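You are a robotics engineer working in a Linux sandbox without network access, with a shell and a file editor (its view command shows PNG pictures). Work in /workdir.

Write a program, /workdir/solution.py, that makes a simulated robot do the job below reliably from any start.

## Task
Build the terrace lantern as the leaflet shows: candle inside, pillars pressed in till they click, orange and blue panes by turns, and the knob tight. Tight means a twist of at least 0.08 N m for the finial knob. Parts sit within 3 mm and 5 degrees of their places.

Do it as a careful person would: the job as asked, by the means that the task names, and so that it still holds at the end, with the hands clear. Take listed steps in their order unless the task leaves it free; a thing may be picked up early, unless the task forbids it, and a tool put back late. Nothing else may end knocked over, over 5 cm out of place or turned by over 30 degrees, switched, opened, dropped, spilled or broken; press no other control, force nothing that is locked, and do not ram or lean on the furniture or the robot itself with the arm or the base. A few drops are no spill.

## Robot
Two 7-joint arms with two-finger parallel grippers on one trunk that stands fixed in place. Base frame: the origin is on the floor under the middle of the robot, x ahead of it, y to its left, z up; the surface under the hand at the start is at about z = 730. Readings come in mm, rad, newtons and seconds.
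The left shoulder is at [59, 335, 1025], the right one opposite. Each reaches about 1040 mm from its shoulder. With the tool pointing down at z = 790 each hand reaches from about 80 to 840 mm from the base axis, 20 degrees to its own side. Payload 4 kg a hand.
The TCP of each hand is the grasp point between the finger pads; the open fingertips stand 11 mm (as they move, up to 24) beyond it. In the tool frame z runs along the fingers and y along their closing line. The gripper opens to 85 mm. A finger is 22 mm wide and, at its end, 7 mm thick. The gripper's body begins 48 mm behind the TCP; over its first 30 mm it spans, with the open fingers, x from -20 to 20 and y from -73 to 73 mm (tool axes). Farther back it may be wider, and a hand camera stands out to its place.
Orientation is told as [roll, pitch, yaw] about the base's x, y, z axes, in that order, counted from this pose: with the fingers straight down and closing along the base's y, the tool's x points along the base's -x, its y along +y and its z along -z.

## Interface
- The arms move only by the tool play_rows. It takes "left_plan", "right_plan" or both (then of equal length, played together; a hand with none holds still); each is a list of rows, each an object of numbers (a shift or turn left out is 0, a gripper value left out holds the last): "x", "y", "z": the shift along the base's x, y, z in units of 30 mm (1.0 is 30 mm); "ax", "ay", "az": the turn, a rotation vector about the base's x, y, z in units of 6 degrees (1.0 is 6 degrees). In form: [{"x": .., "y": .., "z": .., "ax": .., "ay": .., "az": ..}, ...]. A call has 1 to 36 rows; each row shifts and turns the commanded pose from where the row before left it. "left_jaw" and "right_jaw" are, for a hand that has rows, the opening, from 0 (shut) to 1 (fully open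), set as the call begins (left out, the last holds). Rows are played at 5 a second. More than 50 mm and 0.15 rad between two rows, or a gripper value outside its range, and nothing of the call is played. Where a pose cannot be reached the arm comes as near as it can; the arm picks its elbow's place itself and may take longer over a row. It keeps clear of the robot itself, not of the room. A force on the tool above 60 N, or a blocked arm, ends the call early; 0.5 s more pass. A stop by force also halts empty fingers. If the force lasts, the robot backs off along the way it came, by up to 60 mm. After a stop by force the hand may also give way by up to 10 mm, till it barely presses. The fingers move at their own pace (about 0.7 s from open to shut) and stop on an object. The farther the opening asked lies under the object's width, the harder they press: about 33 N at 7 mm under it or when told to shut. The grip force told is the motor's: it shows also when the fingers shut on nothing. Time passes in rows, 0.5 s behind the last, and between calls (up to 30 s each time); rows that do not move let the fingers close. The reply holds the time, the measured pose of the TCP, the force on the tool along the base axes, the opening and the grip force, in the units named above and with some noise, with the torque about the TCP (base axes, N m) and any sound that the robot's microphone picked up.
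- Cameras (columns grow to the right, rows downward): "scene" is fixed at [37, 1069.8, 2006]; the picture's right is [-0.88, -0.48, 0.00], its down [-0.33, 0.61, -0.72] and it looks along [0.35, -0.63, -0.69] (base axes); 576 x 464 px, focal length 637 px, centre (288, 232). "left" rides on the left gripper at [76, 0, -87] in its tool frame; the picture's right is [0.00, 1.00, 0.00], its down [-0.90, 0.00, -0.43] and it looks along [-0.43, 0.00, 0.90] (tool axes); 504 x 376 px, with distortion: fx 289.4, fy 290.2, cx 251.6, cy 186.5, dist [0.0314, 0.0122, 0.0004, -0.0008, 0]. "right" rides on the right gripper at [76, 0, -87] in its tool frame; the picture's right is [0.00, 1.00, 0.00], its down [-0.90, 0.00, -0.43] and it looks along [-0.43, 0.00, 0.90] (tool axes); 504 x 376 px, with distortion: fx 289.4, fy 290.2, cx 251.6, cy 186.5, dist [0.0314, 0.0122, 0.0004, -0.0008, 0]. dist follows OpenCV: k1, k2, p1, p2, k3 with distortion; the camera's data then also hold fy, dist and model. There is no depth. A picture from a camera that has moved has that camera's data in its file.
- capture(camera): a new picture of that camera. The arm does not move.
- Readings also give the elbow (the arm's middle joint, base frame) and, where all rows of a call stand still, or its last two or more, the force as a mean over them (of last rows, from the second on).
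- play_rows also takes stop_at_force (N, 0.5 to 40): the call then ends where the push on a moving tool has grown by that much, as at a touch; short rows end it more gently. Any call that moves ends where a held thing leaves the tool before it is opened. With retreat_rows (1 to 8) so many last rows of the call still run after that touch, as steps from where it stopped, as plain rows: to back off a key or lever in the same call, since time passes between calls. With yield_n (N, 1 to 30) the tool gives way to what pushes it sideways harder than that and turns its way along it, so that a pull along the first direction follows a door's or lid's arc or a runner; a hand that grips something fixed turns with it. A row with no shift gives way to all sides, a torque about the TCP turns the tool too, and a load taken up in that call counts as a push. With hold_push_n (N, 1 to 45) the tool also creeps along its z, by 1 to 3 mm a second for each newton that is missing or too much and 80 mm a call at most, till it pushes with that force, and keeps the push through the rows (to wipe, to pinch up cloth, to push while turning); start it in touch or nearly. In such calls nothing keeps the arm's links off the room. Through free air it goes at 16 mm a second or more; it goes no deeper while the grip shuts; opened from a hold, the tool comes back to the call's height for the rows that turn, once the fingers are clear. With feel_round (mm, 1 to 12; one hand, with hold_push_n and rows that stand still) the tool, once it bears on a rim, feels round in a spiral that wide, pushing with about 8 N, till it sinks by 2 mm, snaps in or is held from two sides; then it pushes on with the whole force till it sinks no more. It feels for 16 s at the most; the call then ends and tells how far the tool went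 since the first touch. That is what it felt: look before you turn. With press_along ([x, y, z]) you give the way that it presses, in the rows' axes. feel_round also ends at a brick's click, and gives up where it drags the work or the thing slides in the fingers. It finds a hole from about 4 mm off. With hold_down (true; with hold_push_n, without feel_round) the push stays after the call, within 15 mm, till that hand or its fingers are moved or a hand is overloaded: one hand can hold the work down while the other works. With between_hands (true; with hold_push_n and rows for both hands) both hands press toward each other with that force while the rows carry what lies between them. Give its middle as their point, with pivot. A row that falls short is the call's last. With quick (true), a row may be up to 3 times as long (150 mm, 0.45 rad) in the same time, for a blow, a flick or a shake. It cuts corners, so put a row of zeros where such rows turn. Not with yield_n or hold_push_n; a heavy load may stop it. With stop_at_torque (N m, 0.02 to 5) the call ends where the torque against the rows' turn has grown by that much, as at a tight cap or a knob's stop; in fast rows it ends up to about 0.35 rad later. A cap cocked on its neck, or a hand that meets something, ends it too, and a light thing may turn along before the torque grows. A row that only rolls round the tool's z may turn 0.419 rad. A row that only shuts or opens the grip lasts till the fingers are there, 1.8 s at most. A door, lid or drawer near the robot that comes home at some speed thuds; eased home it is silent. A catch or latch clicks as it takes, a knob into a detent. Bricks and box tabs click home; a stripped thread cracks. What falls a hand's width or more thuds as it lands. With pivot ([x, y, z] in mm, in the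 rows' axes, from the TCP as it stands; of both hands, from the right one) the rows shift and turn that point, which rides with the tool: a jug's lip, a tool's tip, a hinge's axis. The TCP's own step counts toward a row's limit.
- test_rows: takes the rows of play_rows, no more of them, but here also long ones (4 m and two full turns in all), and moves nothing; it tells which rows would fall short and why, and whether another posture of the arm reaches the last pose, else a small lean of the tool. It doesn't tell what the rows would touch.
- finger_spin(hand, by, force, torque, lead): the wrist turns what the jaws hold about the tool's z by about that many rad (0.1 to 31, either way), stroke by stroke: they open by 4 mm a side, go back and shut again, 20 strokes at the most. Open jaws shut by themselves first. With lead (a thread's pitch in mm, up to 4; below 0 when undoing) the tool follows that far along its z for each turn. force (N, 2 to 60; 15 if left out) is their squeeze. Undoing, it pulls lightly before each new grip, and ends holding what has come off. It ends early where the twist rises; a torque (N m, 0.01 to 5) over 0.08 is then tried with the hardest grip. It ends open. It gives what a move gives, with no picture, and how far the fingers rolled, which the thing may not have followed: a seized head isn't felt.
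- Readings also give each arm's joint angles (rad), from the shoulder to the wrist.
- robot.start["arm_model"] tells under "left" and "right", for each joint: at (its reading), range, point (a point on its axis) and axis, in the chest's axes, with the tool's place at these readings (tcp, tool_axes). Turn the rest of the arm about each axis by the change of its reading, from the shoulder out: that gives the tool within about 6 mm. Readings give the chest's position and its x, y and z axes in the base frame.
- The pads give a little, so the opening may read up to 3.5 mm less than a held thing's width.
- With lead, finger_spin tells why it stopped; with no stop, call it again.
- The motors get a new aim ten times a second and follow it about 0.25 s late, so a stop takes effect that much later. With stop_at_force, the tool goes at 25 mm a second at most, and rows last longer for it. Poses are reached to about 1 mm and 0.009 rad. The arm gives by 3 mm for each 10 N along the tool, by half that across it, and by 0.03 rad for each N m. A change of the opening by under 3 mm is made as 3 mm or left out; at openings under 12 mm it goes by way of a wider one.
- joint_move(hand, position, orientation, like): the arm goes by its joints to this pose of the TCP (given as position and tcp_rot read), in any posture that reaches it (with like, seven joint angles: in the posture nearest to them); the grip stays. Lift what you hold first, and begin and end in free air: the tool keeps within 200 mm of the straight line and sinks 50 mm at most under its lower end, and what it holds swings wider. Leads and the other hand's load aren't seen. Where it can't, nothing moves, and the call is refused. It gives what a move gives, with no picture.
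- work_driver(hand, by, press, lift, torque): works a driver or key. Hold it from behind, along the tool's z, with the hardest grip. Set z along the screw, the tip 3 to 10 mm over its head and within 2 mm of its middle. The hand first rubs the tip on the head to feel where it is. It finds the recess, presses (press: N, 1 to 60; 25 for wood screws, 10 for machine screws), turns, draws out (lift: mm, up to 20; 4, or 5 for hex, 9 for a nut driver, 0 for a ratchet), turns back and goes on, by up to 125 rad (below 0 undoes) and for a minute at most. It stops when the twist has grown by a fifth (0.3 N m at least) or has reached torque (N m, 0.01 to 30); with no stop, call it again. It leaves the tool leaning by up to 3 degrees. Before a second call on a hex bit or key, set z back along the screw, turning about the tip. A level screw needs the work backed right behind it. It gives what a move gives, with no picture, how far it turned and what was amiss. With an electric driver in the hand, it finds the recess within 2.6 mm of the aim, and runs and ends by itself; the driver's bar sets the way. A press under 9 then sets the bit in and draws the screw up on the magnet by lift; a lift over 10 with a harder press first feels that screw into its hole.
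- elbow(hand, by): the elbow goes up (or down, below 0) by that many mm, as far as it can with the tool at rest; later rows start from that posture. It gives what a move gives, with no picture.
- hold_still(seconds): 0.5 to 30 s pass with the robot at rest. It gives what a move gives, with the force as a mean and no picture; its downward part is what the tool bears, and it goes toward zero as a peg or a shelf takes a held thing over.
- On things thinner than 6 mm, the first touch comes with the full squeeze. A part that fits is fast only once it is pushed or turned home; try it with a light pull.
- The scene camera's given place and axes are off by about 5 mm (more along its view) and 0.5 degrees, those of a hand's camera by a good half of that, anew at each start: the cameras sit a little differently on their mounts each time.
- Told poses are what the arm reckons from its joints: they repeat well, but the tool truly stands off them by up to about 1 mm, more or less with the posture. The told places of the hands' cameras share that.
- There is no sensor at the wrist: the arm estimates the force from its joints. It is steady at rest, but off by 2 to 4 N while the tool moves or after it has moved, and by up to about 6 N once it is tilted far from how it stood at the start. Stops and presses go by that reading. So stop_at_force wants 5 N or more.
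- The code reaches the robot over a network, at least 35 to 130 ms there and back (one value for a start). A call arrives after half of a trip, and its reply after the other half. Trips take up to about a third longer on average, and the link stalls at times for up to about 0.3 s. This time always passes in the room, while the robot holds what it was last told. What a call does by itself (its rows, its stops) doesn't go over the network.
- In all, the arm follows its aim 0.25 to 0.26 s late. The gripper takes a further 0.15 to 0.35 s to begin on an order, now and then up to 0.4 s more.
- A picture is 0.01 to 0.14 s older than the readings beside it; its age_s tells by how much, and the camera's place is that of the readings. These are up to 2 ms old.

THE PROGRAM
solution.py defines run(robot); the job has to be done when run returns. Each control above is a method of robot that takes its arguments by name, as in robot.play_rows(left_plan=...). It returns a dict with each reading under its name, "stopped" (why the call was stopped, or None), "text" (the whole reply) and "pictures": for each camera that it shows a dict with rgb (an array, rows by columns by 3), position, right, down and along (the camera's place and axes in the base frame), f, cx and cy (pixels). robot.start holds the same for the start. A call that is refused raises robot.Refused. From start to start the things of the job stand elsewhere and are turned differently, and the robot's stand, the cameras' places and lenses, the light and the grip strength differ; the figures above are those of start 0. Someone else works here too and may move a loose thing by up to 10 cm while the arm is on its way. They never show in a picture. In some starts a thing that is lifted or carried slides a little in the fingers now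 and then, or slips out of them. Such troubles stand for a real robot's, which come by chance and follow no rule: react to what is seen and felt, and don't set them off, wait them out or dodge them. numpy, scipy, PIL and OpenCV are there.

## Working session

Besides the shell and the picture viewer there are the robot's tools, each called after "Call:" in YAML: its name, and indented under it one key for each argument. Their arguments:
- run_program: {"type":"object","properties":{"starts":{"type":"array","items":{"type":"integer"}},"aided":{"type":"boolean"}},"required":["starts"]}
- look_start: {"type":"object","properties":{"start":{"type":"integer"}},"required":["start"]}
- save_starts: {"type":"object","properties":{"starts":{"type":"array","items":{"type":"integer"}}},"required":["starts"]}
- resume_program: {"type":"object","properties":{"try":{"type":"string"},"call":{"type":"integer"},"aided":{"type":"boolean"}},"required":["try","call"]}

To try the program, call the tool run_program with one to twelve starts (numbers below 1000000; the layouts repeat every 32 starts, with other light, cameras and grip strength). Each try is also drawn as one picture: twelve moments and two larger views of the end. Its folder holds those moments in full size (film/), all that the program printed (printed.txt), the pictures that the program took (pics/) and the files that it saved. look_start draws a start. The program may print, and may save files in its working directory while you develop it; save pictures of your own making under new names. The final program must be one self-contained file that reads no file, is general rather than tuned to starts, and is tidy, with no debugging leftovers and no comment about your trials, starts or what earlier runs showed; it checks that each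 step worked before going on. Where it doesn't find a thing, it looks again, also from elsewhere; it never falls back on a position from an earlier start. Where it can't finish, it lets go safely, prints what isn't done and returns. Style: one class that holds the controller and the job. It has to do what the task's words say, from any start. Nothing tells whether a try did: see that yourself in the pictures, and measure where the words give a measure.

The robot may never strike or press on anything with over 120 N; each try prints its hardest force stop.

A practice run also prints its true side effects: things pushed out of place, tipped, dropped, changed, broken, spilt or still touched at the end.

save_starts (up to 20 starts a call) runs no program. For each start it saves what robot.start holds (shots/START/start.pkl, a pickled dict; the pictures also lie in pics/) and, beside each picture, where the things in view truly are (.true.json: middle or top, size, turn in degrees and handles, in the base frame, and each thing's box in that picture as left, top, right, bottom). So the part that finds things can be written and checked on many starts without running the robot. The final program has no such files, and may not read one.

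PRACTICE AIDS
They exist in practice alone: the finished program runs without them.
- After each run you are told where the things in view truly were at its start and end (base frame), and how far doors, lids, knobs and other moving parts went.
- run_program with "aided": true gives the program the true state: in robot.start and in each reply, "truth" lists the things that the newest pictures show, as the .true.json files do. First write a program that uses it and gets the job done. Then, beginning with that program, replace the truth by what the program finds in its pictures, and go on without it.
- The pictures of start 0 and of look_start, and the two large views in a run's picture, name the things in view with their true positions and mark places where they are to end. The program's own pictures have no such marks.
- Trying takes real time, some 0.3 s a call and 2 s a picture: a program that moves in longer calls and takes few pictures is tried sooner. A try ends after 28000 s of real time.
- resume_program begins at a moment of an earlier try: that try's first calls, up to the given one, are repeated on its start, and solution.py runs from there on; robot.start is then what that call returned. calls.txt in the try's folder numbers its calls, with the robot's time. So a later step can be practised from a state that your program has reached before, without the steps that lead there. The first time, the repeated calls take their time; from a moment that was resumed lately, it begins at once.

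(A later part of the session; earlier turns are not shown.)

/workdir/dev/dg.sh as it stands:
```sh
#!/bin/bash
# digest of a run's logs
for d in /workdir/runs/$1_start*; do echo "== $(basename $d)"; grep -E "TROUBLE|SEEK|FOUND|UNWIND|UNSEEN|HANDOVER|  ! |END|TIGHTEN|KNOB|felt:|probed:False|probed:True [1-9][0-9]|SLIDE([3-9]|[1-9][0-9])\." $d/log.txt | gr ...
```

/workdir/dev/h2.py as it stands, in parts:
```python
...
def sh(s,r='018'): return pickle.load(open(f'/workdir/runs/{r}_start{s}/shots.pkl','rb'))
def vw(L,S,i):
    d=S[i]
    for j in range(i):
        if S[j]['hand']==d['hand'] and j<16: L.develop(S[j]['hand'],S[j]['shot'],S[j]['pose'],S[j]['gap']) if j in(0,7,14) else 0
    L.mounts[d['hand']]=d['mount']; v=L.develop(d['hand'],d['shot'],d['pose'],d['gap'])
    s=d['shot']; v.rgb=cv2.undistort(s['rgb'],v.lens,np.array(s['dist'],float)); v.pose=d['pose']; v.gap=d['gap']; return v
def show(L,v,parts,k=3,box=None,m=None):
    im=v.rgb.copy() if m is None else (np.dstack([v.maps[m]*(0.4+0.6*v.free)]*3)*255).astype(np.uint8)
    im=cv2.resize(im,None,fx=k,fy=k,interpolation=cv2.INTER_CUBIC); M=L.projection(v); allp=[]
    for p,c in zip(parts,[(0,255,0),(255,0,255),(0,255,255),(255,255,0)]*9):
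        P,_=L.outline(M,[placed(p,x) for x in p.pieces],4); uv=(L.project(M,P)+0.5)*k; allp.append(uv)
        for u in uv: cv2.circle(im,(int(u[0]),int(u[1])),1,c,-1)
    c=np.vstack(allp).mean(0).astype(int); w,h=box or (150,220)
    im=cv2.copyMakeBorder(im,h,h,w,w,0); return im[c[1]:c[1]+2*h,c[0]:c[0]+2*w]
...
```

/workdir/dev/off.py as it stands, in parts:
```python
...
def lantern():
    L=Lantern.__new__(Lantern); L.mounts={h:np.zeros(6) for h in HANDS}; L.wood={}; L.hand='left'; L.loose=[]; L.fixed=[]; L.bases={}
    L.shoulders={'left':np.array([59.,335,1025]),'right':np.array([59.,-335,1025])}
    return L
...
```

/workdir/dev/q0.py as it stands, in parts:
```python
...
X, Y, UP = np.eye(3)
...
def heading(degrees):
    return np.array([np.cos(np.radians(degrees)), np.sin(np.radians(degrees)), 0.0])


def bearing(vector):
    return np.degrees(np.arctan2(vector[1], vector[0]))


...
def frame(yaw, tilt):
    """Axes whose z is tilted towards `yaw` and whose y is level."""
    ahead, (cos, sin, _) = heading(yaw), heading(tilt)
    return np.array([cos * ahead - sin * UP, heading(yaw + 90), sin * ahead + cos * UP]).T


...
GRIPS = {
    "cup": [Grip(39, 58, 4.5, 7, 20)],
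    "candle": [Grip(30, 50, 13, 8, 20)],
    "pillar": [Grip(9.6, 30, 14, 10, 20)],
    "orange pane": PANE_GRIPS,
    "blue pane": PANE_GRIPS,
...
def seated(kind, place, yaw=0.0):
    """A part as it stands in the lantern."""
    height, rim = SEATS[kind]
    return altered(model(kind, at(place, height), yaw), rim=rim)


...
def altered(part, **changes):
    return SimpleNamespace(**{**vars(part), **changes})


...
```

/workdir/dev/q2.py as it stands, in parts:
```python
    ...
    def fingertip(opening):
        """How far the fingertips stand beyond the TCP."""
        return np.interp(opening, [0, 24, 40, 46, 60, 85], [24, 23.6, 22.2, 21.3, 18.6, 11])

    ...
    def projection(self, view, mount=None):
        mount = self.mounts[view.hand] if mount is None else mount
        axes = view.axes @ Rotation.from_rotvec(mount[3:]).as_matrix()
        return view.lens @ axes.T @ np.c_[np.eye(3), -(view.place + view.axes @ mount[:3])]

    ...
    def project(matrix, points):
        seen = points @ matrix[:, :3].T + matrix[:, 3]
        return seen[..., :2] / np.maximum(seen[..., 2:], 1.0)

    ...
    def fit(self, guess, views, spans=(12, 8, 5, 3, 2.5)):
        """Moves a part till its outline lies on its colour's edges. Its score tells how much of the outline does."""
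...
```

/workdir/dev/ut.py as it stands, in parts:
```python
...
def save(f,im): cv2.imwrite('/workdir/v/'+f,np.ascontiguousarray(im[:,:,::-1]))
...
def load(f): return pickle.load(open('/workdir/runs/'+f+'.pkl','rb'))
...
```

Call:
run_program:
  starts: [169,170,171,172,175,176,177,178]

```text
start 169: the program ran to its end; ended at 620 s after 374 calls; force stops 0; side effects: none; picture: runs/026_start169/film.png
truly, at the start (base frame, mm): candle cup middle [749.0, 240.0, 756.0], turned -90.0 degrees; candle middle [749.0, 315.0, 770.0], turned -90.0 degrees; orange glass pane middle [639.0, 330.0, 797.0], turned 0.0 degrees; blue glass pane middle [639.0, 254.0, 797.0], turned 0.0 degrees; orange glass pane middle [639.0, 292.0, 797.0], turned 0.0 degrees; blue glass pane middle [639.0, 216.0, 797.0], turned 0.0 degrees; orange glass pane middle [639.0, 178.0, 797.0], turned 0.0 degrees; blue glass pane middle [639.0, 140.0, 797.0], turned 0.0 degrees; lantern roof middle [784.0, -175.0, 786.0], turned -90.0 degrees; copper cowl middle [749.0, 165.0, 749.0], turned -90.0 degrees; lantern pillar middle [614.0, -95.0, 799.0], turned -90.0 degrees; lantern pillar middle [614.0, -155.0, 799.0], turned -90.0 degrees; lantern pillar middle [614.0, -215.0, 799.0], turned -90.0 degrees; lantern pillar middle [674.0, -95.0, 799.0], turned -90.0 degrees; lantern pillar middle [674.0, -155.0, 799.0], turned -90.0 degrees; lantern pillar middle [674.0, -215.0, 799.0], turned -90.0 degrees
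truly, at the end (base frame, mm): orange glass pane middle [719.0, 84.0, 801.0], turned 30.0 degrees; blue glass pane middle [694.0, 39.0, 801.0], turned -90.0 degrees; orange glass pane middle [719.0, -4.0, 801.0], turned -30.0 degrees; blue glass pane middle [769.0, 83.0, 801.0], turned -29.0 degrees; lantern roof middle [744.0, 39.0, 888.0], turned -90.0 degrees; copper cowl middle [745.0, 39.0, 916.0], turned -89.0 degrees; lantern pillar middle [794.0, 69.0, 804.0], turned -90.0 degrees; lantern pillar middle [743.0, 98.0, 804.0], turned -90.0 degrees; lantern pillar middle [744.0, -18.0, 804.0], turned -75.0 degrees; lantern pillar middle [694.0, 10.0, 804.0], turned -90.0 degrees; lantern pillar middle [693.0, 68.0, 804.0], turned -75.0 degrees; finial knob middle [648.0, -150.0, 759.0], turned -144.0 degrees
Not done: knob, tightening the knob (there is no clear way to bring the knob).

start 170: the program ran to its end; ended at 607 s after 386 calls; force stops 0; side effects: lantern knob on the floor; picture: runs/026_start170/film.png
truly, at the start (base frame, mm): candle cup middle [544.0, 91.0, 756.0], turned -164.0 degrees; candle middle [699.0, 365.0, 770.0], turned -90.0 degrees; orange glass pane middle [589.0, 380.0, 797.0], turned 0.0 degrees; blue glass pane middle [589.0, 304.0, 797.0], turned 0.0 degrees; orange glass pane middle [589.0, 342.0, 797.0], turned 0.0 degrees; blue glass pane middle [589.0, 266.0, 797.0], turned 0.0 degrees; orange glass pane middle [589.0, 228.0, 797.0], turned 0.0 degrees; blue glass pane middle [589.0, 190.0, 797.0], turned 0.0 degrees; lantern roof middle [747.0, -162.0, 786.0], turned 39.0 degrees; copper cowl middle [699.0, 215.0, 749.0], turned -90.0 degrees; lantern pillar middle [564.0, -45.0,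 799.0], turned -90.0 degrees; lantern pillar middle [564.0, -105.0, 799.0], turned -90.0 degrees; lantern pillar middle [564.0, -165.0, 799.0], turned -90.0 degrees; lantern pillar middle [624.0, -45.0, 799.0], turned -90.0 degrees; lantern pillar middle [624.0, -105.0, 799.0], turned -90.0 degrees; lantern pillar middle [624.0, -165.0, 799.0], turned -90.0 degrees
truly, at the end (base frame, mm): candle cup middle [694.0, 90.0, 760.0], turned -164.0 degrees; blue glass pane middle [644.0, 90.0, 801.0], turned -90.0 degrees; orange glass pane middle [669.0, 46.0, 801.0], turned -30.0 degrees; blue glass pane middle [719.0, 46.0, 801.0], turned 30.0 degrees; orange glass pane middle [668.0, 135.0, 801.0], turned 30.0 degrees; blue glass pane middle [719.0, 133.0, 801.0], turned -30.0 degrees; lantern roof middle [694.0, 90.0, 888.0], turned 31.0 degrees; copper cowl middle [694.0, 90.0, 916.0], turned -90.0 degrees; lantern pillar middle [744.0, 119.0, 804.0], turned -75.0 degrees; lantern pillar middle [644.0, 61.0, 804.0], turned -90.0 degrees; lantern pillar middle [694.0, 148.0, 804.0], turned -61.0 degrees; lantern pillar middle [744.0, 61.0, 804.0], turned -90.0 degrees; lantern pillar middle [694.0, 32.0, 804.0], turned -90.0 degrees; lantern pillar middle [644.0, 119.0, 804.0], turned -75.0 degrees; finial knob middle [300.0, 400.0, 12.0], turned -155.0 degrees
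Not done: knob, tightening the knob (the knob is not to be seen).

start 171: the program ran to its end; ended at 967 s after 601 calls; force stops 0; side effects: none; picture: runs/026_start171/film.png
truly, at the start (base frame, mm): candle cup middle [699.0, 190.0, 756.0], turned -90.0 degrees; candle middle [699.0, 265.0, 770.0], turned -90.0 degrees; orange glass pane middle [589.0, 280.0, 797.0], turned 0.0 degrees; blue glass pane middle [589.0, 204.0, 797.0], turned 0.0 degrees; orange glass pane middle [589.0, 242.0, 797.0], turned 0.0 degrees; blue glass pane middle [589.0, 166.0, 797.0], turned 0.0 degrees; orange glass pane middle [589.0, 128.0, 797.0], turned 0.0 degrees; blue glass pane middle [589.0, 90.0, 797.0], turned 0.0 degrees; lantern roof middle [738.0, -264.0, 786.0], turned -113.0 degrees; copper cowl middle [806.0, -57.0, 749.0], turned 1.0 degrees; lantern pillar middle [564.0, -145.0, 799.0], turned -90.0 degrees; lantern pillar middle [564.0, -205.0, 799.0], turned -90.0 degrees; lantern pillar middle [564.0, -265.0, 799.0], turned -90.0 degrees; lantern pillar middle [624.0, -145.0, 799.0], turned -90.0 degrees; lantern pillar middle [624.0, -205.0, 799.0], turned -90.0 degrees; lantern pillar middle [624.0, -265.0, 799.0], turned -90.0 degrees
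truly, at the end (base frame, mm): candle cup middle [694.0, -11.0, 760.0], turned -77.0 degrees; candle middle [694.0, -10.0, 778.0], turned -106.0 degrees; orange glass pane middle [670.0, 33.0, 801.0], turned 28.0 degrees; blue glass pane middle [644.0, -10.0, 801.0], turned 89.0 degrees; orange glass pane middle [668.0, -54.0, 801.0], turned -31.0 degrees; blue glass pane middle [718.0, -55.0, 801.0], turned 28.0 degrees; orange glass pane middle [744.0, -11.0, 801.0], turned -91.0 degrees; blue glass pane middle [721.0, 32.0, 801.0], turned -31.0 degrees; lantern roof middle [694.0, -11.0, 888.0], turned -91.0 degrees; copper cowl middle [694.0, -12.0, 916.0], turned -47.0 degrees; lantern pillar middle [693.0, -69.0, 804.0], turned -76.0 degrees; lantern pillar middle [745.0, 17.0, 804.0], turned -77.0 degrees; lantern pillar middle [643.0, -38.0, 804.0], turned -76.0 degrees; lantern pillar middle [743.0, -41.0, 804.0], turned -91.0 degrees; lantern pillar middle [696.0, 47.0, 804.0], turned -76.0 degrees; lantern pillar middle [645.0, 20.0, 804.0], turned -92.0 degrees

start 172: the program ran to its end; ended at 934 s after 615 calls; force stops 0; side effects: none; picture: runs/026_start172/film.png
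truly, at the start (base frame, mm): candle cup middle [749.0, 190.0, 756.0], turned -90.0 degrees; candle middle [749.0, 265.0, 770.0], turned -90.0 degrees; orange glass pane middle [639.0, 280.0, 797.0], turned 0.0 degrees; blue glass pane middle [639.0, 204.0, 797.0], turned 0.0 degrees; orange glass pane middle [639.0, 242.0, 797.0], turned 0.0 degrees; blue glass pane middle [639.0, 166.0, 797.0], turned 0.0 degrees; orange glass pane middle [639.0, 128.0, 797.0], turned 0.0 degrees; blue glass pane middle [639.0, 90.0, 797.0], turned 0.0 degrees; lantern roof middle [768.0, -244.0, 786.0], turned 2.0 degrees; copper cowl middle [591.0, 34.0, 749.0], turned -129.0 degrees; lantern pillar middle [614.0, -145.0, 799.0], turned -90.0 degrees; lantern pillar middle [614.0, -205.0, 799.0], turned -90.0 degrees; lantern pillar middle [614.0, -265.0, 799.0], turned -90.0 degrees; lantern pillar middle [674.0, -145.0, 799.0], turned -90.0 degrees; lantern pillar middle [674.0, -205.0, 799.0], turned -90.0 degrees; lantern pillar middle [674.0, -265.0, 799.0], turned -90.0 degrees
truly, at the end (base frame, mm): candle cup middle [745.0, -11.0, 760.0], turned -152.0 degrees; candle middle [745.0, -11.0, 778.0], turned -108.0 degrees; orange glass pane middle [720.0, 34.0, 801.0], turned 29.0 degrees; blue glass pane middle [694.0, -10.0, 801.0], turned 89.0 degrees; orange glass pane middle [718.0, -53.0, 801.0], turned -31.0 degrees; blue glass pane middle [768.0, -54.0, 801.0], turned 29.0 degrees; orange glass pane middle [795.0, -11.0, 801.0], turned -91.0 degrees; blue glass pane middle [770.0, 33.0, 801.0], turned -31.0 degrees; lantern roof middle [744.0, -10.0, 888.0], turned 29.0 degrees; copper cowl middle [744.0, -10.0, 916.0], turned -132.0 degrees; lantern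 pillar middle [746.0, 48.0, 804.0], turned -77.0 degrees; lantern pillar middle [743.0, -68.0, 804.0], turned -77.0 degrees; lantern pillar middle [693.0, -38.0, 804.0], turned -92.0 degrees; lantern pillar middle [795.0, 17.0, 804.0], turned -92.0 degrees; lantern pillar middle [794.0, -40.0, 804.0], turned -92.0 degrees; lantern pillar middle [695.0, 20.0, 804.0], turned -77.0 degrees

start 175: the program ran to its end; ended at 944 s after 580 calls; force stops 0; side effects: none; picture: runs/026_start175/film.png
truly, at the start (base frame, mm): candle cup middle [699.0, 290.0, 756.0], turned -90.0 degrees; candle middle [699.0, 365.0, 770.0], turned -90.0 degrees; orange glass pane middle [589.0, 380.0, 797.0], turned 0.0 degrees; blue glass pane middle [589.0, 304.0, 797.0], turned 0.0 degrees; orange glass pane middle [589.0, 342.0, 797.0], turned 0.0 degrees; blue glass pane middle [589.0, 266.0, 797.0], turned 0.0 degrees; orange glass pane middle [589.0, 228.0, 797.0], turned 0.0 degrees; blue glass pane middle [589.0, 190.0, 797.0], turned 0.0 degrees; lantern roof middle [744.0, -151.0, 786.0], turned -117.0 degrees; copper cowl middle [509.0, 236.0, 744.0], turned -158.0 degrees; lantern pillar middle [564.0, -45.0, 799.0], turned -90.0 degrees; lantern pillar middle [564.0, -105.0, 799.0], turned -90.0 degrees; lantern pillar middle [564.0, -165.0, 799.0], turned -90.0 degrees; lantern pillar middle [624.0, -45.0, 799.0], turned -90.0 degrees; lantern pillar middle [624.0, -105.0, 799.0], turned -90.0 degrees; lantern pillar middle [624.0, -165.0, 799.0], turned -90.0 degrees
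truly, at the end (base frame, mm): blue glass pane middle [644.0, 91.0, 801.0], turned -92.0 degrees; orange glass pane middle [669.0, 133.0, 801.0], turned 29.0 degrees; blue glass pane middle [721.0, 132.0, 801.0], turned -31.0 degrees; lantern roof middle [694.0, 89.0, 888.0], turned -90.0 degrees; copper cowl middle [694.0, 89.0, 916.0], turned 176.0 degrees; lantern pillar middle [745.0, 117.0, 804.0], turned -76.0 degrees; lantern pillar middle [643.0, 62.0, 804.0], turned -92.0 degrees; lantern pillar middle [695.0, 147.0, 804.0], turned -61.0 degrees; lantern pillar middle [644.0, 120.0, 804.0], turned -77.0 degrees; finial knob middle [694.0, 89.0, 936.0], turned 163.0 degrees

start 176: the program ran to its end; ended at 1077 s after 678 calls; force stops 0; side effects: none; picture: runs/026_start176/film.png
truly, at the start (base frame, mm): candle cup middle [559.0, 115.0, 751.0], turned -86.0 degrees; candle middle [749.0, 315.0, 770.0], turned -90.0 degrees; orange glass pane middle [639.0, 330.0, 797.0], turned 0.0 degrees; blue glass pane middle [639.0, 254.0, 797.0], turned 0.0 degrees; orange glass pane middle [639.0, 292.0, 797.0], turned 0.0 degrees; blue glass pane middle [639.0, 216.0, 797.0], turned 0.0 degrees; orange glass pane middle [639.0, 178.0, 797.0], turned 0.0 degrees; blue glass pane middle [639.0, 140.0, 797.0], turned 0.0 degrees; lantern roof middle [796.0, -199.0, 786.0], turned -57.0 degrees; copper cowl middle [749.0, 165.0, 749.0], turned -90.0 degrees; lantern pillar middle [614.0, -95.0, 799.0], turned -90.0 degrees; lantern pillar middle [614.0, -155.0, 799.0], turned -90.0 degrees; lantern pillar middle [614.0, -215.0, 799.0], turned -90.0 degrees; lantern pillar middle [674.0, -95.0, 799.0], turned -90.0 degrees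; lantern pillar middle [674.0, -155.0, 799.0], turned -90.0 degrees; lantern pillar middle [674.0, -215.0, 799.0], turned -90.0 degrees
truly, at the end (base frame, mm): blue glass pane middle [694.0, 41.0, 801.0], turned -90.0 degrees; orange glass pane middle [720.0, -4.0, 801.0], turned -30.0 degrees; blue glass pane middle [770.0, -3.0, 801.0], turned 30.0 degrees; lantern roof middle [745.0, 40.0, 888.0], turned -31.0 degrees; copper cowl middle [745.0, 40.0, 916.0], turned -92.0 degrees; lantern pillar middle [694.0, 69.0, 804.0], turned -75.0 degrees; lantern pillar middle [744.0, -18.0, 804.0], turned -75.0 degrees; lantern pillar middle [795.0, 11.0, 804.0], turned -74.0 degrees; lantern pillar middle [694.0, 11.0, 804.0], turned -75.0 degrees; finial knob middle [745.0, 40.0, 936.0], turned -72.0 degrees

start 177: the program ran to its end; ended at 872 s after 514 calls; force stops 0; side effects: none; picture: runs/026_start177/film.png
truly, at the start (base frame, mm): candle cup middle [749.0, 340.0, 756.0], turned -90.0 degrees; candle middle [749.0, 415.0, 770.0], turned -90.0 degrees; orange glass pane middle [639.0, 430.0, 797.0], turned 0.0 degrees; blue glass pane middle [639.0, 354.0, 797.0], turned 0.0 degrees; orange glass pane middle [639.0, 392.0, 797.0], turned 0.0 degrees; blue glass pane middle [639.0, 316.0, 797.0], turned 0.0 degrees; orange glass pane middle [639.0, 278.0, 797.0], turned 0.0 degrees; blue glass pane middle [639.0, 240.0, 797.0], turned 0.0 degrees; lantern roof middle [803.0, -66.0, 786.0], turned -128.0 degrees; copper cowl middle [749.0, 265.0, 749.0], turned -90.0 degrees; lantern pillar middle [614.0, 5.0, 799.0], turned -90.0 degrees; lantern pillar middle [614.0, -55.0, 799.0], turned -90.0 degrees; lantern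 pillar middle [614.0, -115.0, 799.0], turned -90.0 degrees; lantern pillar middle [674.0, 5.0, 799.0], turned -90.0 degrees; lantern pillar middle [674.0, -55.0, 799.0], turned -90.0 degrees; lantern pillar middle [674.0, -115.0, 799.0], turned -90.0 degrees
truly, at the end (base frame, mm): blue glass pane middle [694.0, 141.0, 801.0], turned -92.0 degrees; orange glass pane middle [718.0, 97.0, 801.0], turned -32.0 degrees; blue glass pane middle [768.0, 95.0, 801.0], turned 28.0 degrees; lantern roof middle [744.0, 139.0, 888.0], turned -91.0 degrees; copper cowl middle [744.0, 139.0, 916.0], turned -76.0 degrees; lantern pillar middle [742.0, 81.0, 804.0], turned -91.0 degrees; lantern pillar middle [695.0, 170.0, 804.0], turned -93.0 degrees; lantern pillar middle [793.0, 109.0, 804.0], turned -76.0 degrees; lantern pillar middle [693.0, 112.0, 804.0], turned -92.0 degrees; finial knob middle [744.0, 139.0, 936.0], turned 144.0 degrees

start 178: the program ran to its end; ended at 630 s after 401 calls; force stops 0; side effects: none; picture: runs/026_start178/film.png
truly, at the start (base frame, mm): candle cup middle [524.0, -12.0, 756.0], turned -163.0 degrees; candle middle [699.0, 215.0, 770.0], turned -90.0 degrees; orange glass pane middle [589.0, 230.0, 797.0], turned 0.0 degrees; blue glass pane middle [589.0, 154.0, 797.0], turned 0.0 degrees; orange glass pane middle [589.0, 192.0, 797.0], turned 0.0 degrees; blue glass pane middle [589.0, 116.0, 797.0], turned 0.0 degrees; orange glass pane middle [589.0, 78.0, 797.0], turned 0.0 degrees; blue glass pane middle [589.0, 40.0, 797.0], turned 0.0 degrees; lantern roof middle [734.0, -275.0, 786.0], turned -90.0 degrees; copper cowl middle [699.0, 65.0, 749.0], turned -90.0 degrees; lantern pillar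 middle [564.0, -195.0, 799.0], turned -90.0 degrees; lantern pillar middle [564.0, -255.0, 799.0], turned -90.0 degrees; lantern pillar middle [564.0, -315.0, 799.0], turned -90.0 degrees; lantern pillar middle [624.0, -195.0, 799.0], turned -90.0 degrees; lantern pillar middle [624.0, -255.0, 799.0], turned -90.0 degrees; lantern pillar middle [624.0, -315.0, 799.0], turned -90.0 degrees
truly, at the end (base frame, mm): lantern roof middle [694.0, -61.0, 888.0], turned -90.0 degrees; copper cowl middle [694.0, -61.0, 916.0], turned -90.0 degrees; finial knob middle [599.0, 96.0, 769.0], turned 94.0 degrees
Not done: knob, tightening the knob (there is no clear way to bring the knob).
```

```bash
cd /workdir/dev; ./dg.sh 026 260
```

```text
== 026_start169
580 knob r85/50>-120/-40 #35 d[-1.9  0.8] s1.00 gap23.8/40N flip #36 under[ 0.6 -0.8] #37 KNOB[-6.7  0.4 -1.9] at[-0.  -0.6  0.8] end[-0.  -0.6  0.8] flip
593 TROUBLE the knob has left the lantern
593 TIGHTEN left 25 90 #38 
596   SEEK knob [743.61065677  39.55490608 942.        ] #40
603   FOUND [ 648. -150.  759.] y515 t130 s0.86
603 knob l-45/50>-45/50 #39 UNSEEN
620 END cpu 31
== 026_start170
546     ! l [681.  101.  958.4] ['heard: thud']
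547     ! l [680.4 101.1 988.4] ['heard: thud']
550     ! l [680.7 101.1 988. ] ['heard: thud']
550 knob l-33/50>135/-40 #33 d[-3.  -1.9] s1.00 gap23.5/36N flip #34 under[ 0.3 -0.3] #35 KNOB[-6.  -0.6 -1.7] at[ 0.6 -0.5  1.5] end[ 0.6 -0.5  1.5] flip
559 TROUBLE the knob has left the lantern
559 TIGHTEN left 15 120 #36 
561   SEEK knob [693.88897306  89.02857147 942.        ] #38
603 TROUBLE knob l0/50>0/50 #37 UNSEEN the knob is not to be seen
607 END cpu 25
== 026_start171
50   SEEK roof None #16
62   FOUND [ 739. -265.  786.] y36 t0 s0.94
523 blue r0/30>90/30 #34 d[-0.5 -0.2] s1.00 gap2.8/21N at[ 0.5  0.1 16.3] #35 SLIDE0.3 RIM[ 0.5  0.1 16.3] probed:True 33s end[-0.1  0.4 -0. ]
623     ! r [680.8 -12.5 953.6]  went since the first touch: [3.0, -0.2, -3.2]']
631 knob r-4/50>-180/-40 #39 d[-0.1  1.7] s0.98 gap23.5/26N flip #40 under[ 1.1 -1.9] #41 KNOB[-6.9  0.2  0.3] at[0.4 0.5 2.2] #42 SLIDE0.3 RIM[0.4 0.5 2.2] felt:True end[ 4.4  0.9 -0.7] flip
961 TIGHTEN right 20 120 #43 ..................###..#.###
967 END cpu 21
== 026_start172
69   SEEK cup [748.9043017  190.67749823 756.        ] #17
73   FOUND [706. 133. 756.] y0 t0 s0.99
73 cup l-45/20>-30/20 #16 UNSEEN
106 TROUBLE cup l-15/16>-30/16 #20 d[1.  0.4] s0.89 gap58.0/0N RECOVER gap58.0 at[725. 141. 783.] #21 d[-0.1  0.1] s0.90 something is in the way to the cup
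262     ! l [741.3  50.5 831.2]  went since the first touch: [-0.5, 0.1, -1.0]', 'heard: snap'
266 pill l-44/20>-30/20 #27 d[0.4 0.3] s0.70 gap9.7/22N at[ 0.3 -0.3 10.9] #28 SLIDE2.0 RIM[ 0.3 -0.3 10.9] felt:True c end[ 0.4 -0.3 -0.6]
607     ! r [733.6  -7.2 954.3]  went since the first touch: [3.5, -2.2, -3.5]']
614 knob r-30/50>165/-40 #41 d[2.7 2. ] s0.97 gap23.8/22N flip #42 under[1.4 0.7] #43 KNOB[-4.2 -0.7 -0.8] at[0.2 0.3 1.8] #44 SLIDE-0.1 RIM[0.2 0.3 1.8] felt:True end[ 3.8 -1.9 -1.6] flip
928 TIGHTEN right 30 90 #45 .............#..#.##.....####
934 END cpu 24
== 026_start175
53   SEEK roof None #16
76   FOUND [ 744. -152.  786.] y-27 t0 s0.99
250 pill l-45/20>-15/20 #26 d[-0.5  0.1] s0.77 gap9.4/44N at[ 1.1  0.2 12.3] #27 SLIDE11.9  F16:1c end[ 0.8  0.1 11.1]
277     ! l [640.3  62.8 830.4]  went since the first touch: [-0.3, 0.9, -1.0]', 'heard: snap'
281 pill l-30/20>-30/20 #28 d[-0.4  0.4] s0.74 gap10.1/44N at[ 0.   0.1 10.4] #29 SLIDE1.3 RIM[ 0.   0.1 10.4] felt:True c end[ 0.5  0.5 -0.4]
367 oran l2/40>-90/40 #31 d[-1.   1.9] s0.96 gap2.8/38N at[-0.6 -0.3 20.9] #32 SLIDE7.3 RIM[-0.6 -0.3 20.9] probed:True 30s end[0.1 2.5 5. ]
518 blue l0/20>-90/20 #37 d[-0.9  0.6] s1.00 gap2.8/38N at[-0.7 -0.4 16. ] #38 SLIDE2.7 RIM[-0.7 -0.4 16. ] probed:True 24s end[ 0.5  0.3 -0.2]
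526   SEEK roof [ 743.69541418 -151.83245865  786.        ] #40
545   FOUND [725. -89. 786.] y33 t0 s1.00
545 roof r3/20>30/20 #39 UNSEEN
676     ! r [690.8  79.6 956.2]  went since the first touch: [-1.7, 4.5, -3.5]']
683 knob r78/50>-105/-40 #51 d[-1.5  0.6] s1.00 gap23.4/44N flip #52 under[ 0.8 -0.4] #53 KNOB[-1.3 -0.3 -2.7] at[0.3 0.6 2.2] #54 SLIDE-0.0 RIM[0.3 0.6 2.2] felt:True end[-1.2  4.9 -1.3] flip
939 TIGHTEN left 15 120 #55 .................####
944 END cpu 23
== 026_start176
376 oran l1/20>30/20 #26 d[1.4 0.3] s0.97 gap2.9/36N at[ 0.2 -0.1 15.6] #27 SLIDE-0.9 RIM[ 0.2 -0.1 15.6] probed:True 15s end[ 1.   0.4 -0.1]
431 blue l1/25>-30/25 #29 d[ 0.7 -1.1] s1.00 gap2.9/36N at[ 0.6  0.2 16. ] #30 SLIDE0.1 RIM[ 0.6  0.2 16. ] probed:True 10s end[-0.5  1.1  0.1]
476 blue r1/35>30/35 #31 d[-0.2  1.2] s1.00 gap2.9/36N at[ 0.2 -0.  20.4] #32 SLIDE5.7 RIM[ 0.2 -0.  20.4] probed:True 15s end[ 0.1 -0.5  5.2]
567 blue l-0/25>-90/25 #33 d[ 0.3 -1.2] s1.00 gap2.9/35N at[-0.6  0.7 16.2] #34 SLIDE-0.8 RIM[-0.6  0.7 16.2] probed:True 64s end[-0.1  0.9  0.1]
660     ! l [719.5  32.2 949.5]  went since the first touch: [-5.7, -2.3, -9.3]'
662     ! l [719.4  32.2 951.3] ['heard: thud']
667 knob l17/50>-165/-40 #38 d[-1.1  0.7] s0.95 gap23.5/41N flip #39 under[-0.3 -0.2] #40 KNOB[-6.3 -0.3 -1.8] at[0.1 0.3 1.9] #41 SLIDE-0.1 RIM[0.1 0.3 1.9] felt:True end[-5.7 -2.2 -6.9] flip
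673 TROUBLE the knob has left the lantern
673 TIGHTEN left 25 90 #42 
676   SEEK knob [743.21480469  39.55790496 942.        ] #44
682   FOUND [586. -14. 757.] y353 t90 s0.96
682 knob l-45/50>-45/50 #43 UNSEEN
716     ! r [610.5 -15.3 966. ] ['right hand OOR: row 9 (row 9: joint 6 at its end
719   UNWIND
780     ! r [731.4  44.8 955.3]  went since the first touch: [6.1, -2.3, -2.8]']
788 knob r-30/50>165/-40 #47 d[-0.8  3.9] s1.00 gap23.5/41N flip #48 under[0.2 1.1] #49 KNOB[-6.   0.  -0.7] at[0.1 0.1 2.3] #50 SLIDE0.2 RIM[0.1 0.1 2.3] felt:True end[ 5.8 -1.8 -0.6] flip
1071 TIGHTEN left 25 90 #51 ...#.....##..#.#..#..###.#
1077 END cpu 23
== 026_start177
414 blue l0/20>-30/20 #28 d[-1.5  0.4] s1.00 gap2.7/31N at[ 0.8  0.1 15.9] #29 SLIDE1.8 RIM[ 0.8  0.1 15.9] probed:True 10s end[-0.8  1.4 -0.1]
469 blue l0/20>-90/20 #31 d[-1.5 -0.8] s1.00 gap2.7/31N at[ 0.5  0.1 19.2] #32 SLIDE5.2 RIM[ 0.5  0.1 19.2] probed:True 6s end[0.2 0.3 3.5]
570     ! r [735.8 127.5 955.5]  went since the first touch: [1.4, 4.1, -3.3]']
578 knob r67/50>-120/-40 #36 d[-2.3  0.6] s0.94 gap23.5/36N flip #37 under[-0.8  0. ] #38 KNOB[-5.   0.2 -1.2] at[-0.2 -0.5  2.4] #39 SLIDE0.1 RIM[-0.2 -0.5  2.4] felt:True end[ 2.   3.6 -0.6] flip
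866 TIGHTEN left 20 120 #40 .......#.....#..#..####
872 END cpu 19
== 026_start178
573 knob l-60/50>120/-40 #34 d[0.5 0.4] s0.98 gap23.6/43N flip #35 under[ 0.1 -1.2] #36 KNOB[-7.  -0.2 -2.5] at[-0.3  0.4  1.3] end[-0.3  0.4  1.3] flip
585 TROUBLE the knob has left the lantern
585 TIGHTEN right 15 120 #37 
587   SEEK knob [694.04355375 -60.11863376 942.        ] #39
611   FOUND [598.  97. 772.] y285 t156 s0.76
611 knob r45/50>45/50 #38 UNSEEN
630 END cpu 36
```

```bash
cd /workdir/dev && cat off.py | head -40; cat > h8.py <<'E'
from h2 import *
import re
ims=[]
for s,i,yaw in((169,37,-120),(170,35,135),(171,41,-180),(175,53,-105),(178,36,120),(177,38,-120)):
    L=lantern(); S=sh(s,'026'); v=vw(L,S,i); L.hand=v.hand
    place,axes=v.pose
    grip=GRIPS['knob'][0]; held=np.array([grip.inset-11,0,L.fingertip(grip.width)-grip.inset])
    g=altered(seated('knob',place),place=place+axes@held-grip.height*UP,slack=np.array([6,6,12,0,0]))
    f=L.fit(g,[v],(22,12,6,3,2.5)); print(s,((f.place-g.place)@frame(yaw,0)).round(1),f.score, (g.place-place)@axes)
    ims.append(np.vstack([show(L,v,[g,f],k=3,box=(150,170)),show(L,v,[g,f],m='brass',k=3,box=(150,170))]))
save('a.png',np.hstack(ims))
E
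python h8.py
```

```text
from dat import *
import time
ns={}
exec(''.join(open('/workdir/dev/'+f).read() for f in ('q0.py','q1.py','q2.py','q3.py','q4.py') if glob.glob('/workdir/dev/'+f)),ns)
globals().update({k:v for k,v in ns.items() if not k.startswith('__')})
def lantern():
    L=Lantern.__new__(Lantern); L.mounts={h:np.zeros(6) for h in HANDS}; L.wood={}; L.hand='left'; L.loose=[]; L.fixed=[]; L.bases={}
    L.shoulders={'left':np.array([59.,335,1025]),'right':np.array([59.,-335,1025])}
    return L
def views(L,d,names=None):
    V={}
    for n,p in d['pics'].items():
        if names and n not in names: continue
        v=L.develop(p['hand'],p,(np.array(p['read'][p['hand']+'_position']),Rot.from_euler('xyz',p['read'][p['hand']+'_tcp_rot']).as_matrix()@R0),p['read'][p['hand']+'_finger_gap']); v.rgb=cv2.undistort(p['rgb'],v.lens,np.array(p['dist'],float)); v.name=n; V[n]=v
    return V
def draw(L,v,parts,sc=1,crop=None,img=None):
    im=v.rgb.copy() if img is None else cv2.cvtColor((255*np.clip(v.maps[img],0,1)).astype(np.uint8),cv2.COLOR_GRAY2RGB)
    im[v.free<0.5]=(im[v.free<0.5]*0.6+np.array([0,0,60])).astype(np.uint8)
    M=L.projection(v); o=np.zeros(2)
    if crop:
        c=L.project(M,parts[0].place); o=np.round(c-crop).astype(int); im=cv2.getRectSubPix(im,(2*crop+1,2*crop+1),tuple(map(float,o+crop)))
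    im=cv2.resize(im,None,fx=sc,fy=sc,interpolation=cv2.INTER_CUBIC)
    for p in parts:
        pts,_=L.outline(M,[placed(p,q) for q in p.pieces],2.5)
        for u in ((L.project(M,pts)-o+0.5)*sc-0.5): cv2.circle(im,tuple(np.round(u).astype(int)),0 if sc<2 else 1,(0,255,0),-1)
    return np.ascontiguousarray(im[::-1,::-1])

def calib(s,d):
    L=lantern(); L.bases={}
    for h in HANDS:
        vs=list(views(L,d,[h+'_survey']+[h+'_cal%d'%i for i in range(6)]).values())[1:]
        L.hand=h; L.bases[h]=L.calibrate(L.fit(model('base',d['origin']+[694,-10,755]),vs[:1]),vs)
    return L
169 [-6.4  0.3 -2.1] 0.8421052631578947 [-1.06734694e+00 -4.58905006e-03  1.79011886e+01]
170 [-6.4 -0.6 -2. ] 0.8421052631578947 [-1.07193985e+00  9.19352459e-03  1.79050356e+01]
171 [-6.5  0.2  0.4] 0.7704918032786885 [-1.08114880e+00 -4.61215914e-03  1.79127432e+01]
175 [-1.6 -0.3 -2.4] 0.8 [-1.07654048e+00 -4.60447452e-03  1.79089009e+01]
178 [-6.8 -0.2 -3. ] 0.8421052631578947 [-1.07654048e+00  6.90670603e-03  1.79088951e+01]
177 [-6.   0.2 -1.4] 0.7692307692307693 [-1.07654048e+00 -3.07473631e-14  1.79089055e+01]
```

View /workdir/v/a.png

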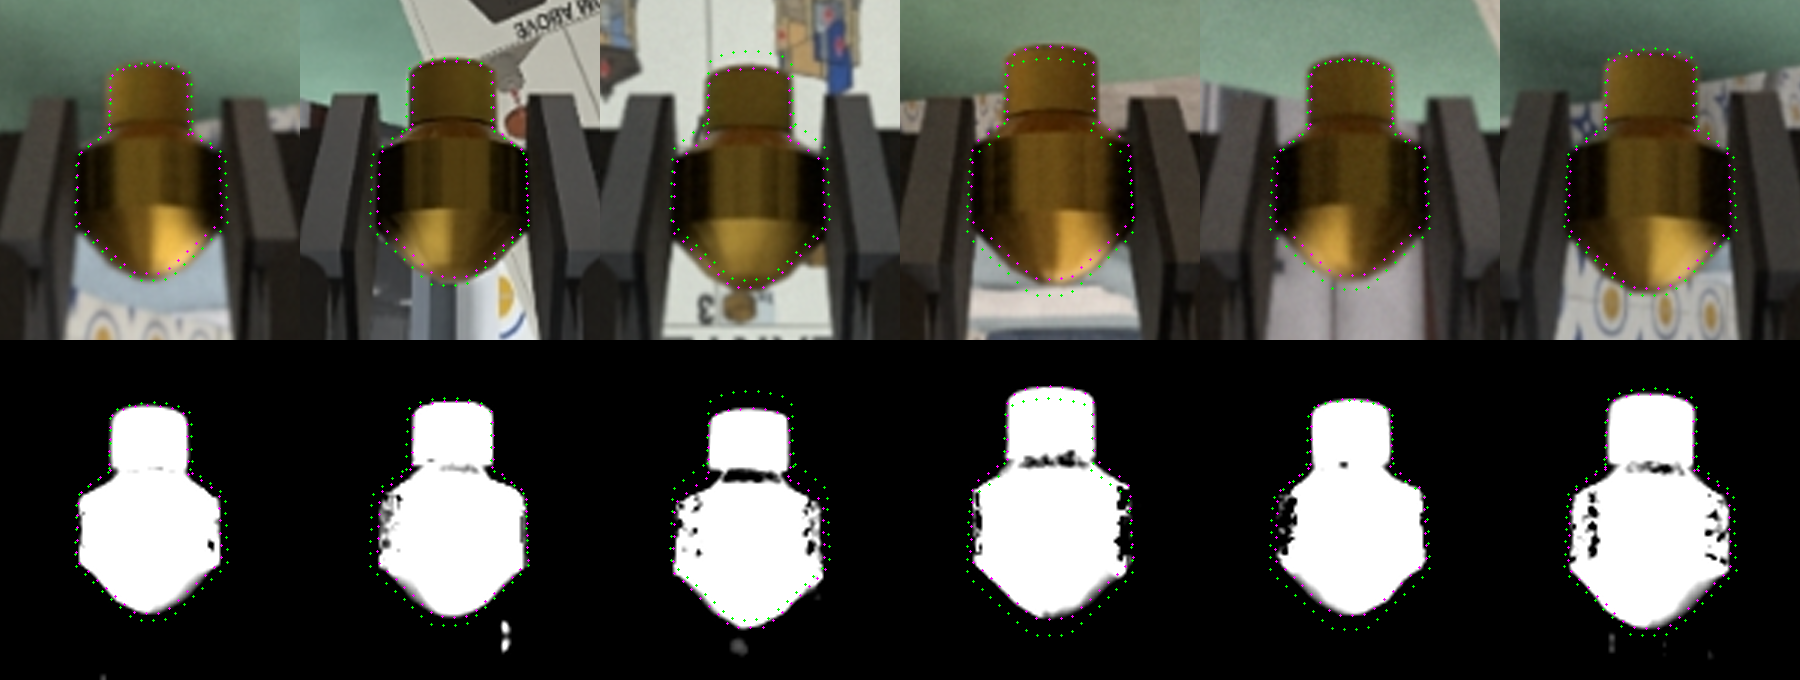

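```bash
cd /workdir/dev && grep -h "knob [lr]" ../runs/02[0-2]_start*/log.txt | sed -E 's/ q-?[0-9.,-]+//g' | cut -c1-260; grep -n '"knob": ("brass"' old/*.py q0.py | cut -c1-200; grep -h "knob [lr]" ../runs/026_start*/log.txt | grep -o "held\[[^]]*\]"; grep -h "^[0-9]* base" ../runs/026_start*/log.txt
```

```text
569 knob r105/50>-120/-40 #53 d[-1.3 -0.2] s1.00 held[-0.1  0.4] gap23.6/25N flip #54 under[ 0.7 -0. ] true[] at[-0.5  0.4  0.3] end[-0.5  0.4  0.3] flip
636 knob r77/50>-120/-40 #55 d[-1.1  0.1] s1.00 held[0.2 0. ] gap23.5/36N flip #56 under[-0.2 -0.1] true[] at[-0.1  0.3  0.1] end[-0.1  0.3  0.1] flip
661 TROUBLE knob r45/50>45/50 #59 d[1. 2.] s0.76 held[ 0.1 -0.4] gap23.5/36N RECOVER gap23.5 at[ 654. -101. 1017.] #61 d[0.8 0.2] s0.78 the cowl does not show on the lantern
588 ~knob l-4/16>-120/16 #54 d[-0.3  0.1] s1.00 held[-0.7  0.5] gap23.5/38N true[([0.7, 0.4, -0.1], 90)] end[-0.1  0.1 -0.1]
648 knob r60/45>-120/-45 #56 d[ 0.7 -0.2] s1.00 held[-0.2  0. ] gap23.5/38N flip #57 under[1.  0.6] true[([-1.2, -2.6, -2.4], 4)] at[0.1 0.5 5.5] #59 SLIDE2.6 RIM[0.1 0.5 2.9] felt:True end[ 2.7  0.2 -0.4] flip
190 ~knob l-131/6>-30/6 #24 d[0.9 0.4] s0.94 held[0.4 0.5] gap23.6/21N true[([0.9, -0.7, 0.0], 90)] end[ 0.3 -0.2 -0.4]
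654 knob l-30/50>120/-40 #59 d[-0.8  0.8] s0.98 held[-0.5 -0.5] gap23.6/22N flip #60 under[1.4 1. ] true[([0.8, -0.7, -1.0], 1)] at[ 0.6 -0.6  1.7] #62 SLIDE1.9 end[ 0.6 -0.6 -0.3] flip
152 ~knob r75/0>150/0 #20 d[0.5 0.1] s0.91 held[0.2 0.5] gap23.5/34N true[] end[ 0.3  0.4 -0.1]
615 knob l-30/50>120/-40 #54 d[ 0.2 -0.1] s0.98 held[ 0.3 -0.1] gap23.5/34N flip #55 under[0.2 0.5] true[] at[ 0.6 -0.2  0.2] end[ 0.6 -0.2  0.2] flip
157 ~knob l93/0>-30/0 #22 d[-0.1 -0.6] s1.00 held[-0.7  0.9] gap23.7/42N true[] end[ 0.5 -0.1 -0.2]
673 knob l-30/50>120/-40 #60 d[ 0.8 -0.6] s0.98 held[0.1 0.4] gap23.7/42N flip #61 under[ 1.6 -0.3] true[] at[ 0.6 -0.5 -5.1] end[ 0.6 -0.5 -5.1] flip
691 knob l-45/50>-45/50 #64 UNSEEN
727 ~knob r34/25>120/25 #67 d[0.8 0.6] s0.75 held[-0.9 -0.3] gap23.7/42N true[] end[-0.  -0.2 -0.1]
768 knob l-60/50>120/-40 #69 d[0.6 4.9] s1.00 held[0.1 0.2] gap23.7/42N flip #70 under[ 1.3 -0.3] true[] at[-0.2  0.2  0. ] end[-0.2  0.2  0. ] flip
642 knob l-8/50>-165/-40 #61 d[-1.4 -2.4] s0.97 held[-0.4  0.1] gap23.7/45N flip #62 under[ 1.5 -2.4] true[] at[0.3 0.5 1.7] #64 SLIDE1.2 end[0.3 0.5 0.5] flip
old/q0.py:99:    "knob": ("brass", [rings((7, -6.2), (12, -2.2), (12, 8.2), (3, 16.2)), rings((6.8, -16.2), (6.8, -6.2))], 0,
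q0.py:102:    "knob": ("brass", [rings((7, -6), (11.6, -2.1), (11.6, 8), (2.8, 15.9)), rings((6.6, -15.9), (6.6, -6))], 0,
held[ 0.4 -0.1]
held[-0.2  0.5]
held[ 0.3 -0.4]
held[-0.3 -0. ]
held[0.5 0.1]
held[-0.4  0. ]
held[ 0.3 -0.1]
held[ 0.5 -0.2]
held[0.1 0.1]
held[-0.6  0.9]
held[-0.1  0.6]
held[0.4 0.3]
26 base left [743.6  39.6 755. ] 0.35 [ 1.  -0.4  2.6]
48 base right [744.2  39.  755. ] -0.01 [ 0.8  3.1 -8.1]
26 base left [693.9  89.  755. ] 0.05 [-0.6  0.7 -3.5]
48 base right [694.7  89.6 755. ] -0.00 [1.4 0.4 3.3]
25 base left [694.7 -10.8 755. ] 0.00 [ 0.3 -0.1  5.1]
46 base right [694.6 -11.2 755. ] -0.25 [ 1.5 -0.7 -2.5]
25 base left [744.3  -9.2 755. ] -0.01 [-1.1  1.7  1.1]
46 base right [744.3  -9.4 755. ] 0.23 [-1.6 -0.7  4.1]
26 base left [693.5  89.2 755. ] 0.09 [ 0.4 -0.4 -3.6]
48 base right [694.5  88.6 755. ] 0.03 [-2.   0.5  3.4]
25 base left [743.2  39.6 755. ] -0.11 [-0.9  0.1  4.4]
46 base right [742.9  41.  755. ] 0.19 [-0.2  2.6  1.7]
28 base left [743.5 139.5 755. ] -0.03 [-1.8 -0.7  1.9]
50 base right [744.5 139.6 755. ] -0.11 [ 1.8 -1.8  7.1]
25 base left [694.  -60.1 755. ] 0.16 [-0.1  2.4 -2.1]
46 base right [693.3 -60.1 755. ] -0.10 [ 2.2 -2.4 -1.1]
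```

```bash
cd /workdir/dev && cat > h8.py <<'E'
from h2 import *
import re,os
def knobshots():
    for d in sorted(glob.glob('/workdir/runs/02[0-6]_start*')):
        if not os.path.exists(d+'/shots.pkl'): continue
        S=pickle.load(open(d+'/shots.pkl','rb'))
        for i,x in enumerate(S):
            if x['pose'][1][2,0]<-0.4 and 22<x['gap']<25 and x['pose'][0][2]>930: yield d[-12:],S,i
if __name__=='__main__':
  for d,S,i in knobshots():
    L=lantern(); v=vw(L,S,i); L.hand=v.hand
    place,axes=v.pose; yaw=bearing(axes[:,0])
    grip=GRIPS['knob'][0]; held=np.array([grip.inset-11,0,L.fingertip(grip.width)-grip.inset])
    g=altered(seated('knob',place),place=place+axes@held-grip.height*UP,slack=np.array([6,6,12,0,0]))
    f=L.fit(g,[v],(22,12,6,3,2.5)); print(d,i,v.hand[0],place[2].round(),((f.place-g.place)@frame(yaw,0)).round(1),'%.2f'%f.score, L.mounts[v.hand][:3].round(1), '%.1f'%v.lens[0,0], '%.1f'%np.linalg.norm(g.place-v.place))
E
python h8.py; ls h*.py; grep -l knob h*.py
```

```text
s/020_start1 55 r 965.0 [-2.9  0.1 -1.7] 0.79 [-2.1 -1.4  4.9] 289.4 130.6
020_start100 57 r 965.0 [-5.6  0.3 -1.6] 0.86 [-0.  -2.6  2.2] 289.4 129.9
020_start101 58 r 964.0 [-2.3  0.3 -2.7] 0.82 [-0.3 -1.1  6.2] 289.4 130.4
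020_start101 59 r 959.0 [-1.9  0.5 -2.8] 0.83 [-0.3 -1.1  6.2] 289.4 130.1
020_start109 61 l 964.0 [-4.6  0.2 -2. ] 0.88 [-2.3  0.6 -1.5] 289.4 130.5
020_start109 62 l 956.0 [-4.3  0.1 -2.1] 0.88 [-2.3  0.6 -1.5] 289.4 130.4
022_start130 56 l 965.0 [-5.1 -0.  -1.1] 0.87 [-2.3 -1.   2.9] 289.4 129.5
022_start135 62 l 965.0 [-17.1   0.6  -2.4] 0.81 [ 2.  -0.2  0. ] 289.4 129.7
022_start135 71 l 965.0 [-6.5  0.4 -1.3] 0.84 [ 2.  -0.2  0. ] 289.4 129.5
022_start136 63 l 965.0 [-5.7  0.  -1.7] 0.75 [-1.  -4.8  2.3] 289.4 130.6
022_start136 64 l 956.0 [-5.7 -0.  -1.5] 0.80 [-1.  -4.8  2.3] 289.4 130.2
026_start169 37 r 985.0 [-6.4  0.4 -2.1] 0.84 [ 0.8  3.1 -8.1] 289.4 129.6
026_start170 35 l 984.0 [-6.4 -0.6 -2. ] 0.84 [-0.6  0.7 -3.5] 289.4 129.6
026_start171 41 r 984.0 [-6.5  0.2  0.4] 0.77 [ 1.5 -0.7 -2.5] 289.4 129.7
026_start171 42 r 957.0 [-5.6 -0.3  0.2] 0.85 [ 1.5 -0.7 -2.5] 289.4 130.0
026_start172 43 r 985.0 [-3.8 -0.7 -1.2] 0.84 [-1.6 -0.7  4.1] 289.4 130.4
026_start172 44 r 958.0 [-3.6 -0.5 -1. ] 0.85 [-1.6 -0.7  4.1] 289.4 130.3
026_start175 53 r 984.0 [-1.6 -0.3 -2.4] 0.80 [-2.   0.5  3.4] 289.4 131.0
026_start175 54 r 960.0 [-1.5 -0.2 -2.4] 0.78 [-2.   0.5  3.4] 289.4 130.7
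026_start176 40 l 984.0 [-6.  -0.2 -2. ] 0.73 [-0.9  0.1  4.4] 289.4 129.5
026_start176 41 l 959.0 [-6.   0.  -1.9] 0.79 [-0.9  0.1  4.4] 289.4 129.4
026_start176 49 r 984.0 [-5.9  0.  -0.9] 0.85 [-0.2  2.6  1.7] 289.4 130.0
026_start176 50 r 958.0 [-5.6  0.1 -1. ] 0.81 [-0.2  2.6  1.7] 289.4 130.2
026_start177 38 r 984.0 [-6.   0.2 -1.4] 0.77 [ 1.8 -1.8  7.1] 289.4 130.3
026_start177 39 r 959.0 [-6.4  0.8 -1.6] 0.82 [ 1.8 -1.8  7.1] 289.4 130.3
026_start178 36 l 985.0 [-6.8 -0.2 -3. ] 0.84 [-0.1  2.4 -2.1] 289.4 129.7
h1.py
h2.py
h3.py
h4.py
h5.py
h6.py
h7.py
h8.py
h3.py
h5.py
h8.py
```

```bash
cd /workdir/dev && grep -h -A3 '"finial knob"' ../shots/*/pics/*.true.json 2>/dev/null | head -8; cat > h9.py <<'E'
from h8 import *
ims=[];P=[]
for d,S,i in knobshots():
    if d.endswith('135') and i==62: continue
    L=lantern(); v=vw(L,S,i); L.hand=v.hand
    place,axes=v.pose; yaw=bearing(axes[:,0])
    grip=GRIPS['knob'][0]; held=np.array([grip.inset-11,0,L.fingertip(grip.width)-grip.inset])
    c=place+axes@held-grip.height*UP
    ys,zs=np.meshgrid(np.arange(-20,20,.1),np.arange(25,-25,-.1))
    px=L.project(L.projection(v),c+ys[...,None]*heading(yaw+90)+zs[...,None]*UP).astype(np.float32)
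    m=cv2.remap(v.maps['brass'],px[...,0],px[...,1],1); im=cv2.remap(v.rgb,px[...,0],px[...,1],1)
    M=cv2.moments((m>.5).astype(np.uint8)); cx,cy=M['m10']/M['m00'],M['m01']/M['m00']
    T=np.float32([[1,0,200-cx],[0,1,250-cy]]); P.append((cv2.warpAffine(m,T,(400,500)),cv2.warpAffine(im,T,(400,500)),25-cy/10))
m=np.median([p[0] for p in P],0); im=np.mean([p[1] for p in P],0).astype(np.uint8); z0=np.median([p[2] for p in P]); print('centroid',z0,np.round([p[2] for p in P],1))
for r in range(60,440,10): print('%.1f:%.1f'%(z0+25-r/10,m[r].sum()/20),end=' ')
save('a.png',np.hstack([np.clip(im*1.8,0,255).astype(np.uint8),(np.dstack([m]*3)*255).astype(np.uint8)]))
E
python h9.py
```

```text
centroid -0.43319543920309656 [-1.3 -0.4 -2.3 -2.4 -1.2 -1.3 -0.3  0.1 -0.4 -0.3 -0.6 -0.6  1.9  1.5
 -0.4 -0.1 -2.5 -2.5 -0.7 -0.5  0.5  0.4 -0.4 -0.4 -1.5]
18.6:0.0 17.6:0.0 16.6:0.0 15.6:0.0 14.6:2.4 13.6:4.4 12.6:5.7 11.6:6.6 10.6:7.6 9.6:8.6 8.6:10.0 7.6:10.8 6.6:10.6 5.6:10.2 4.6:10.0 3.6:10.0 2.6:10.3 1.6:10.3 0.6:10.2 -0.4:10.3 -1.4:10.3 -2.4:10.0 -3.4:9.1 -4.4:7.6 -5.4:5.8 -6.4:1.2 -7.4:4.4 -8.4:6.2 -9.4:6.2 -10.4:6.3 -11.4:6.3 -12.4:6.3 -13.4:6.3 -14.4:6.2 -15.4:6.2 -16.4:5.7 -17.4:3.7 -18.4:0.1 
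```

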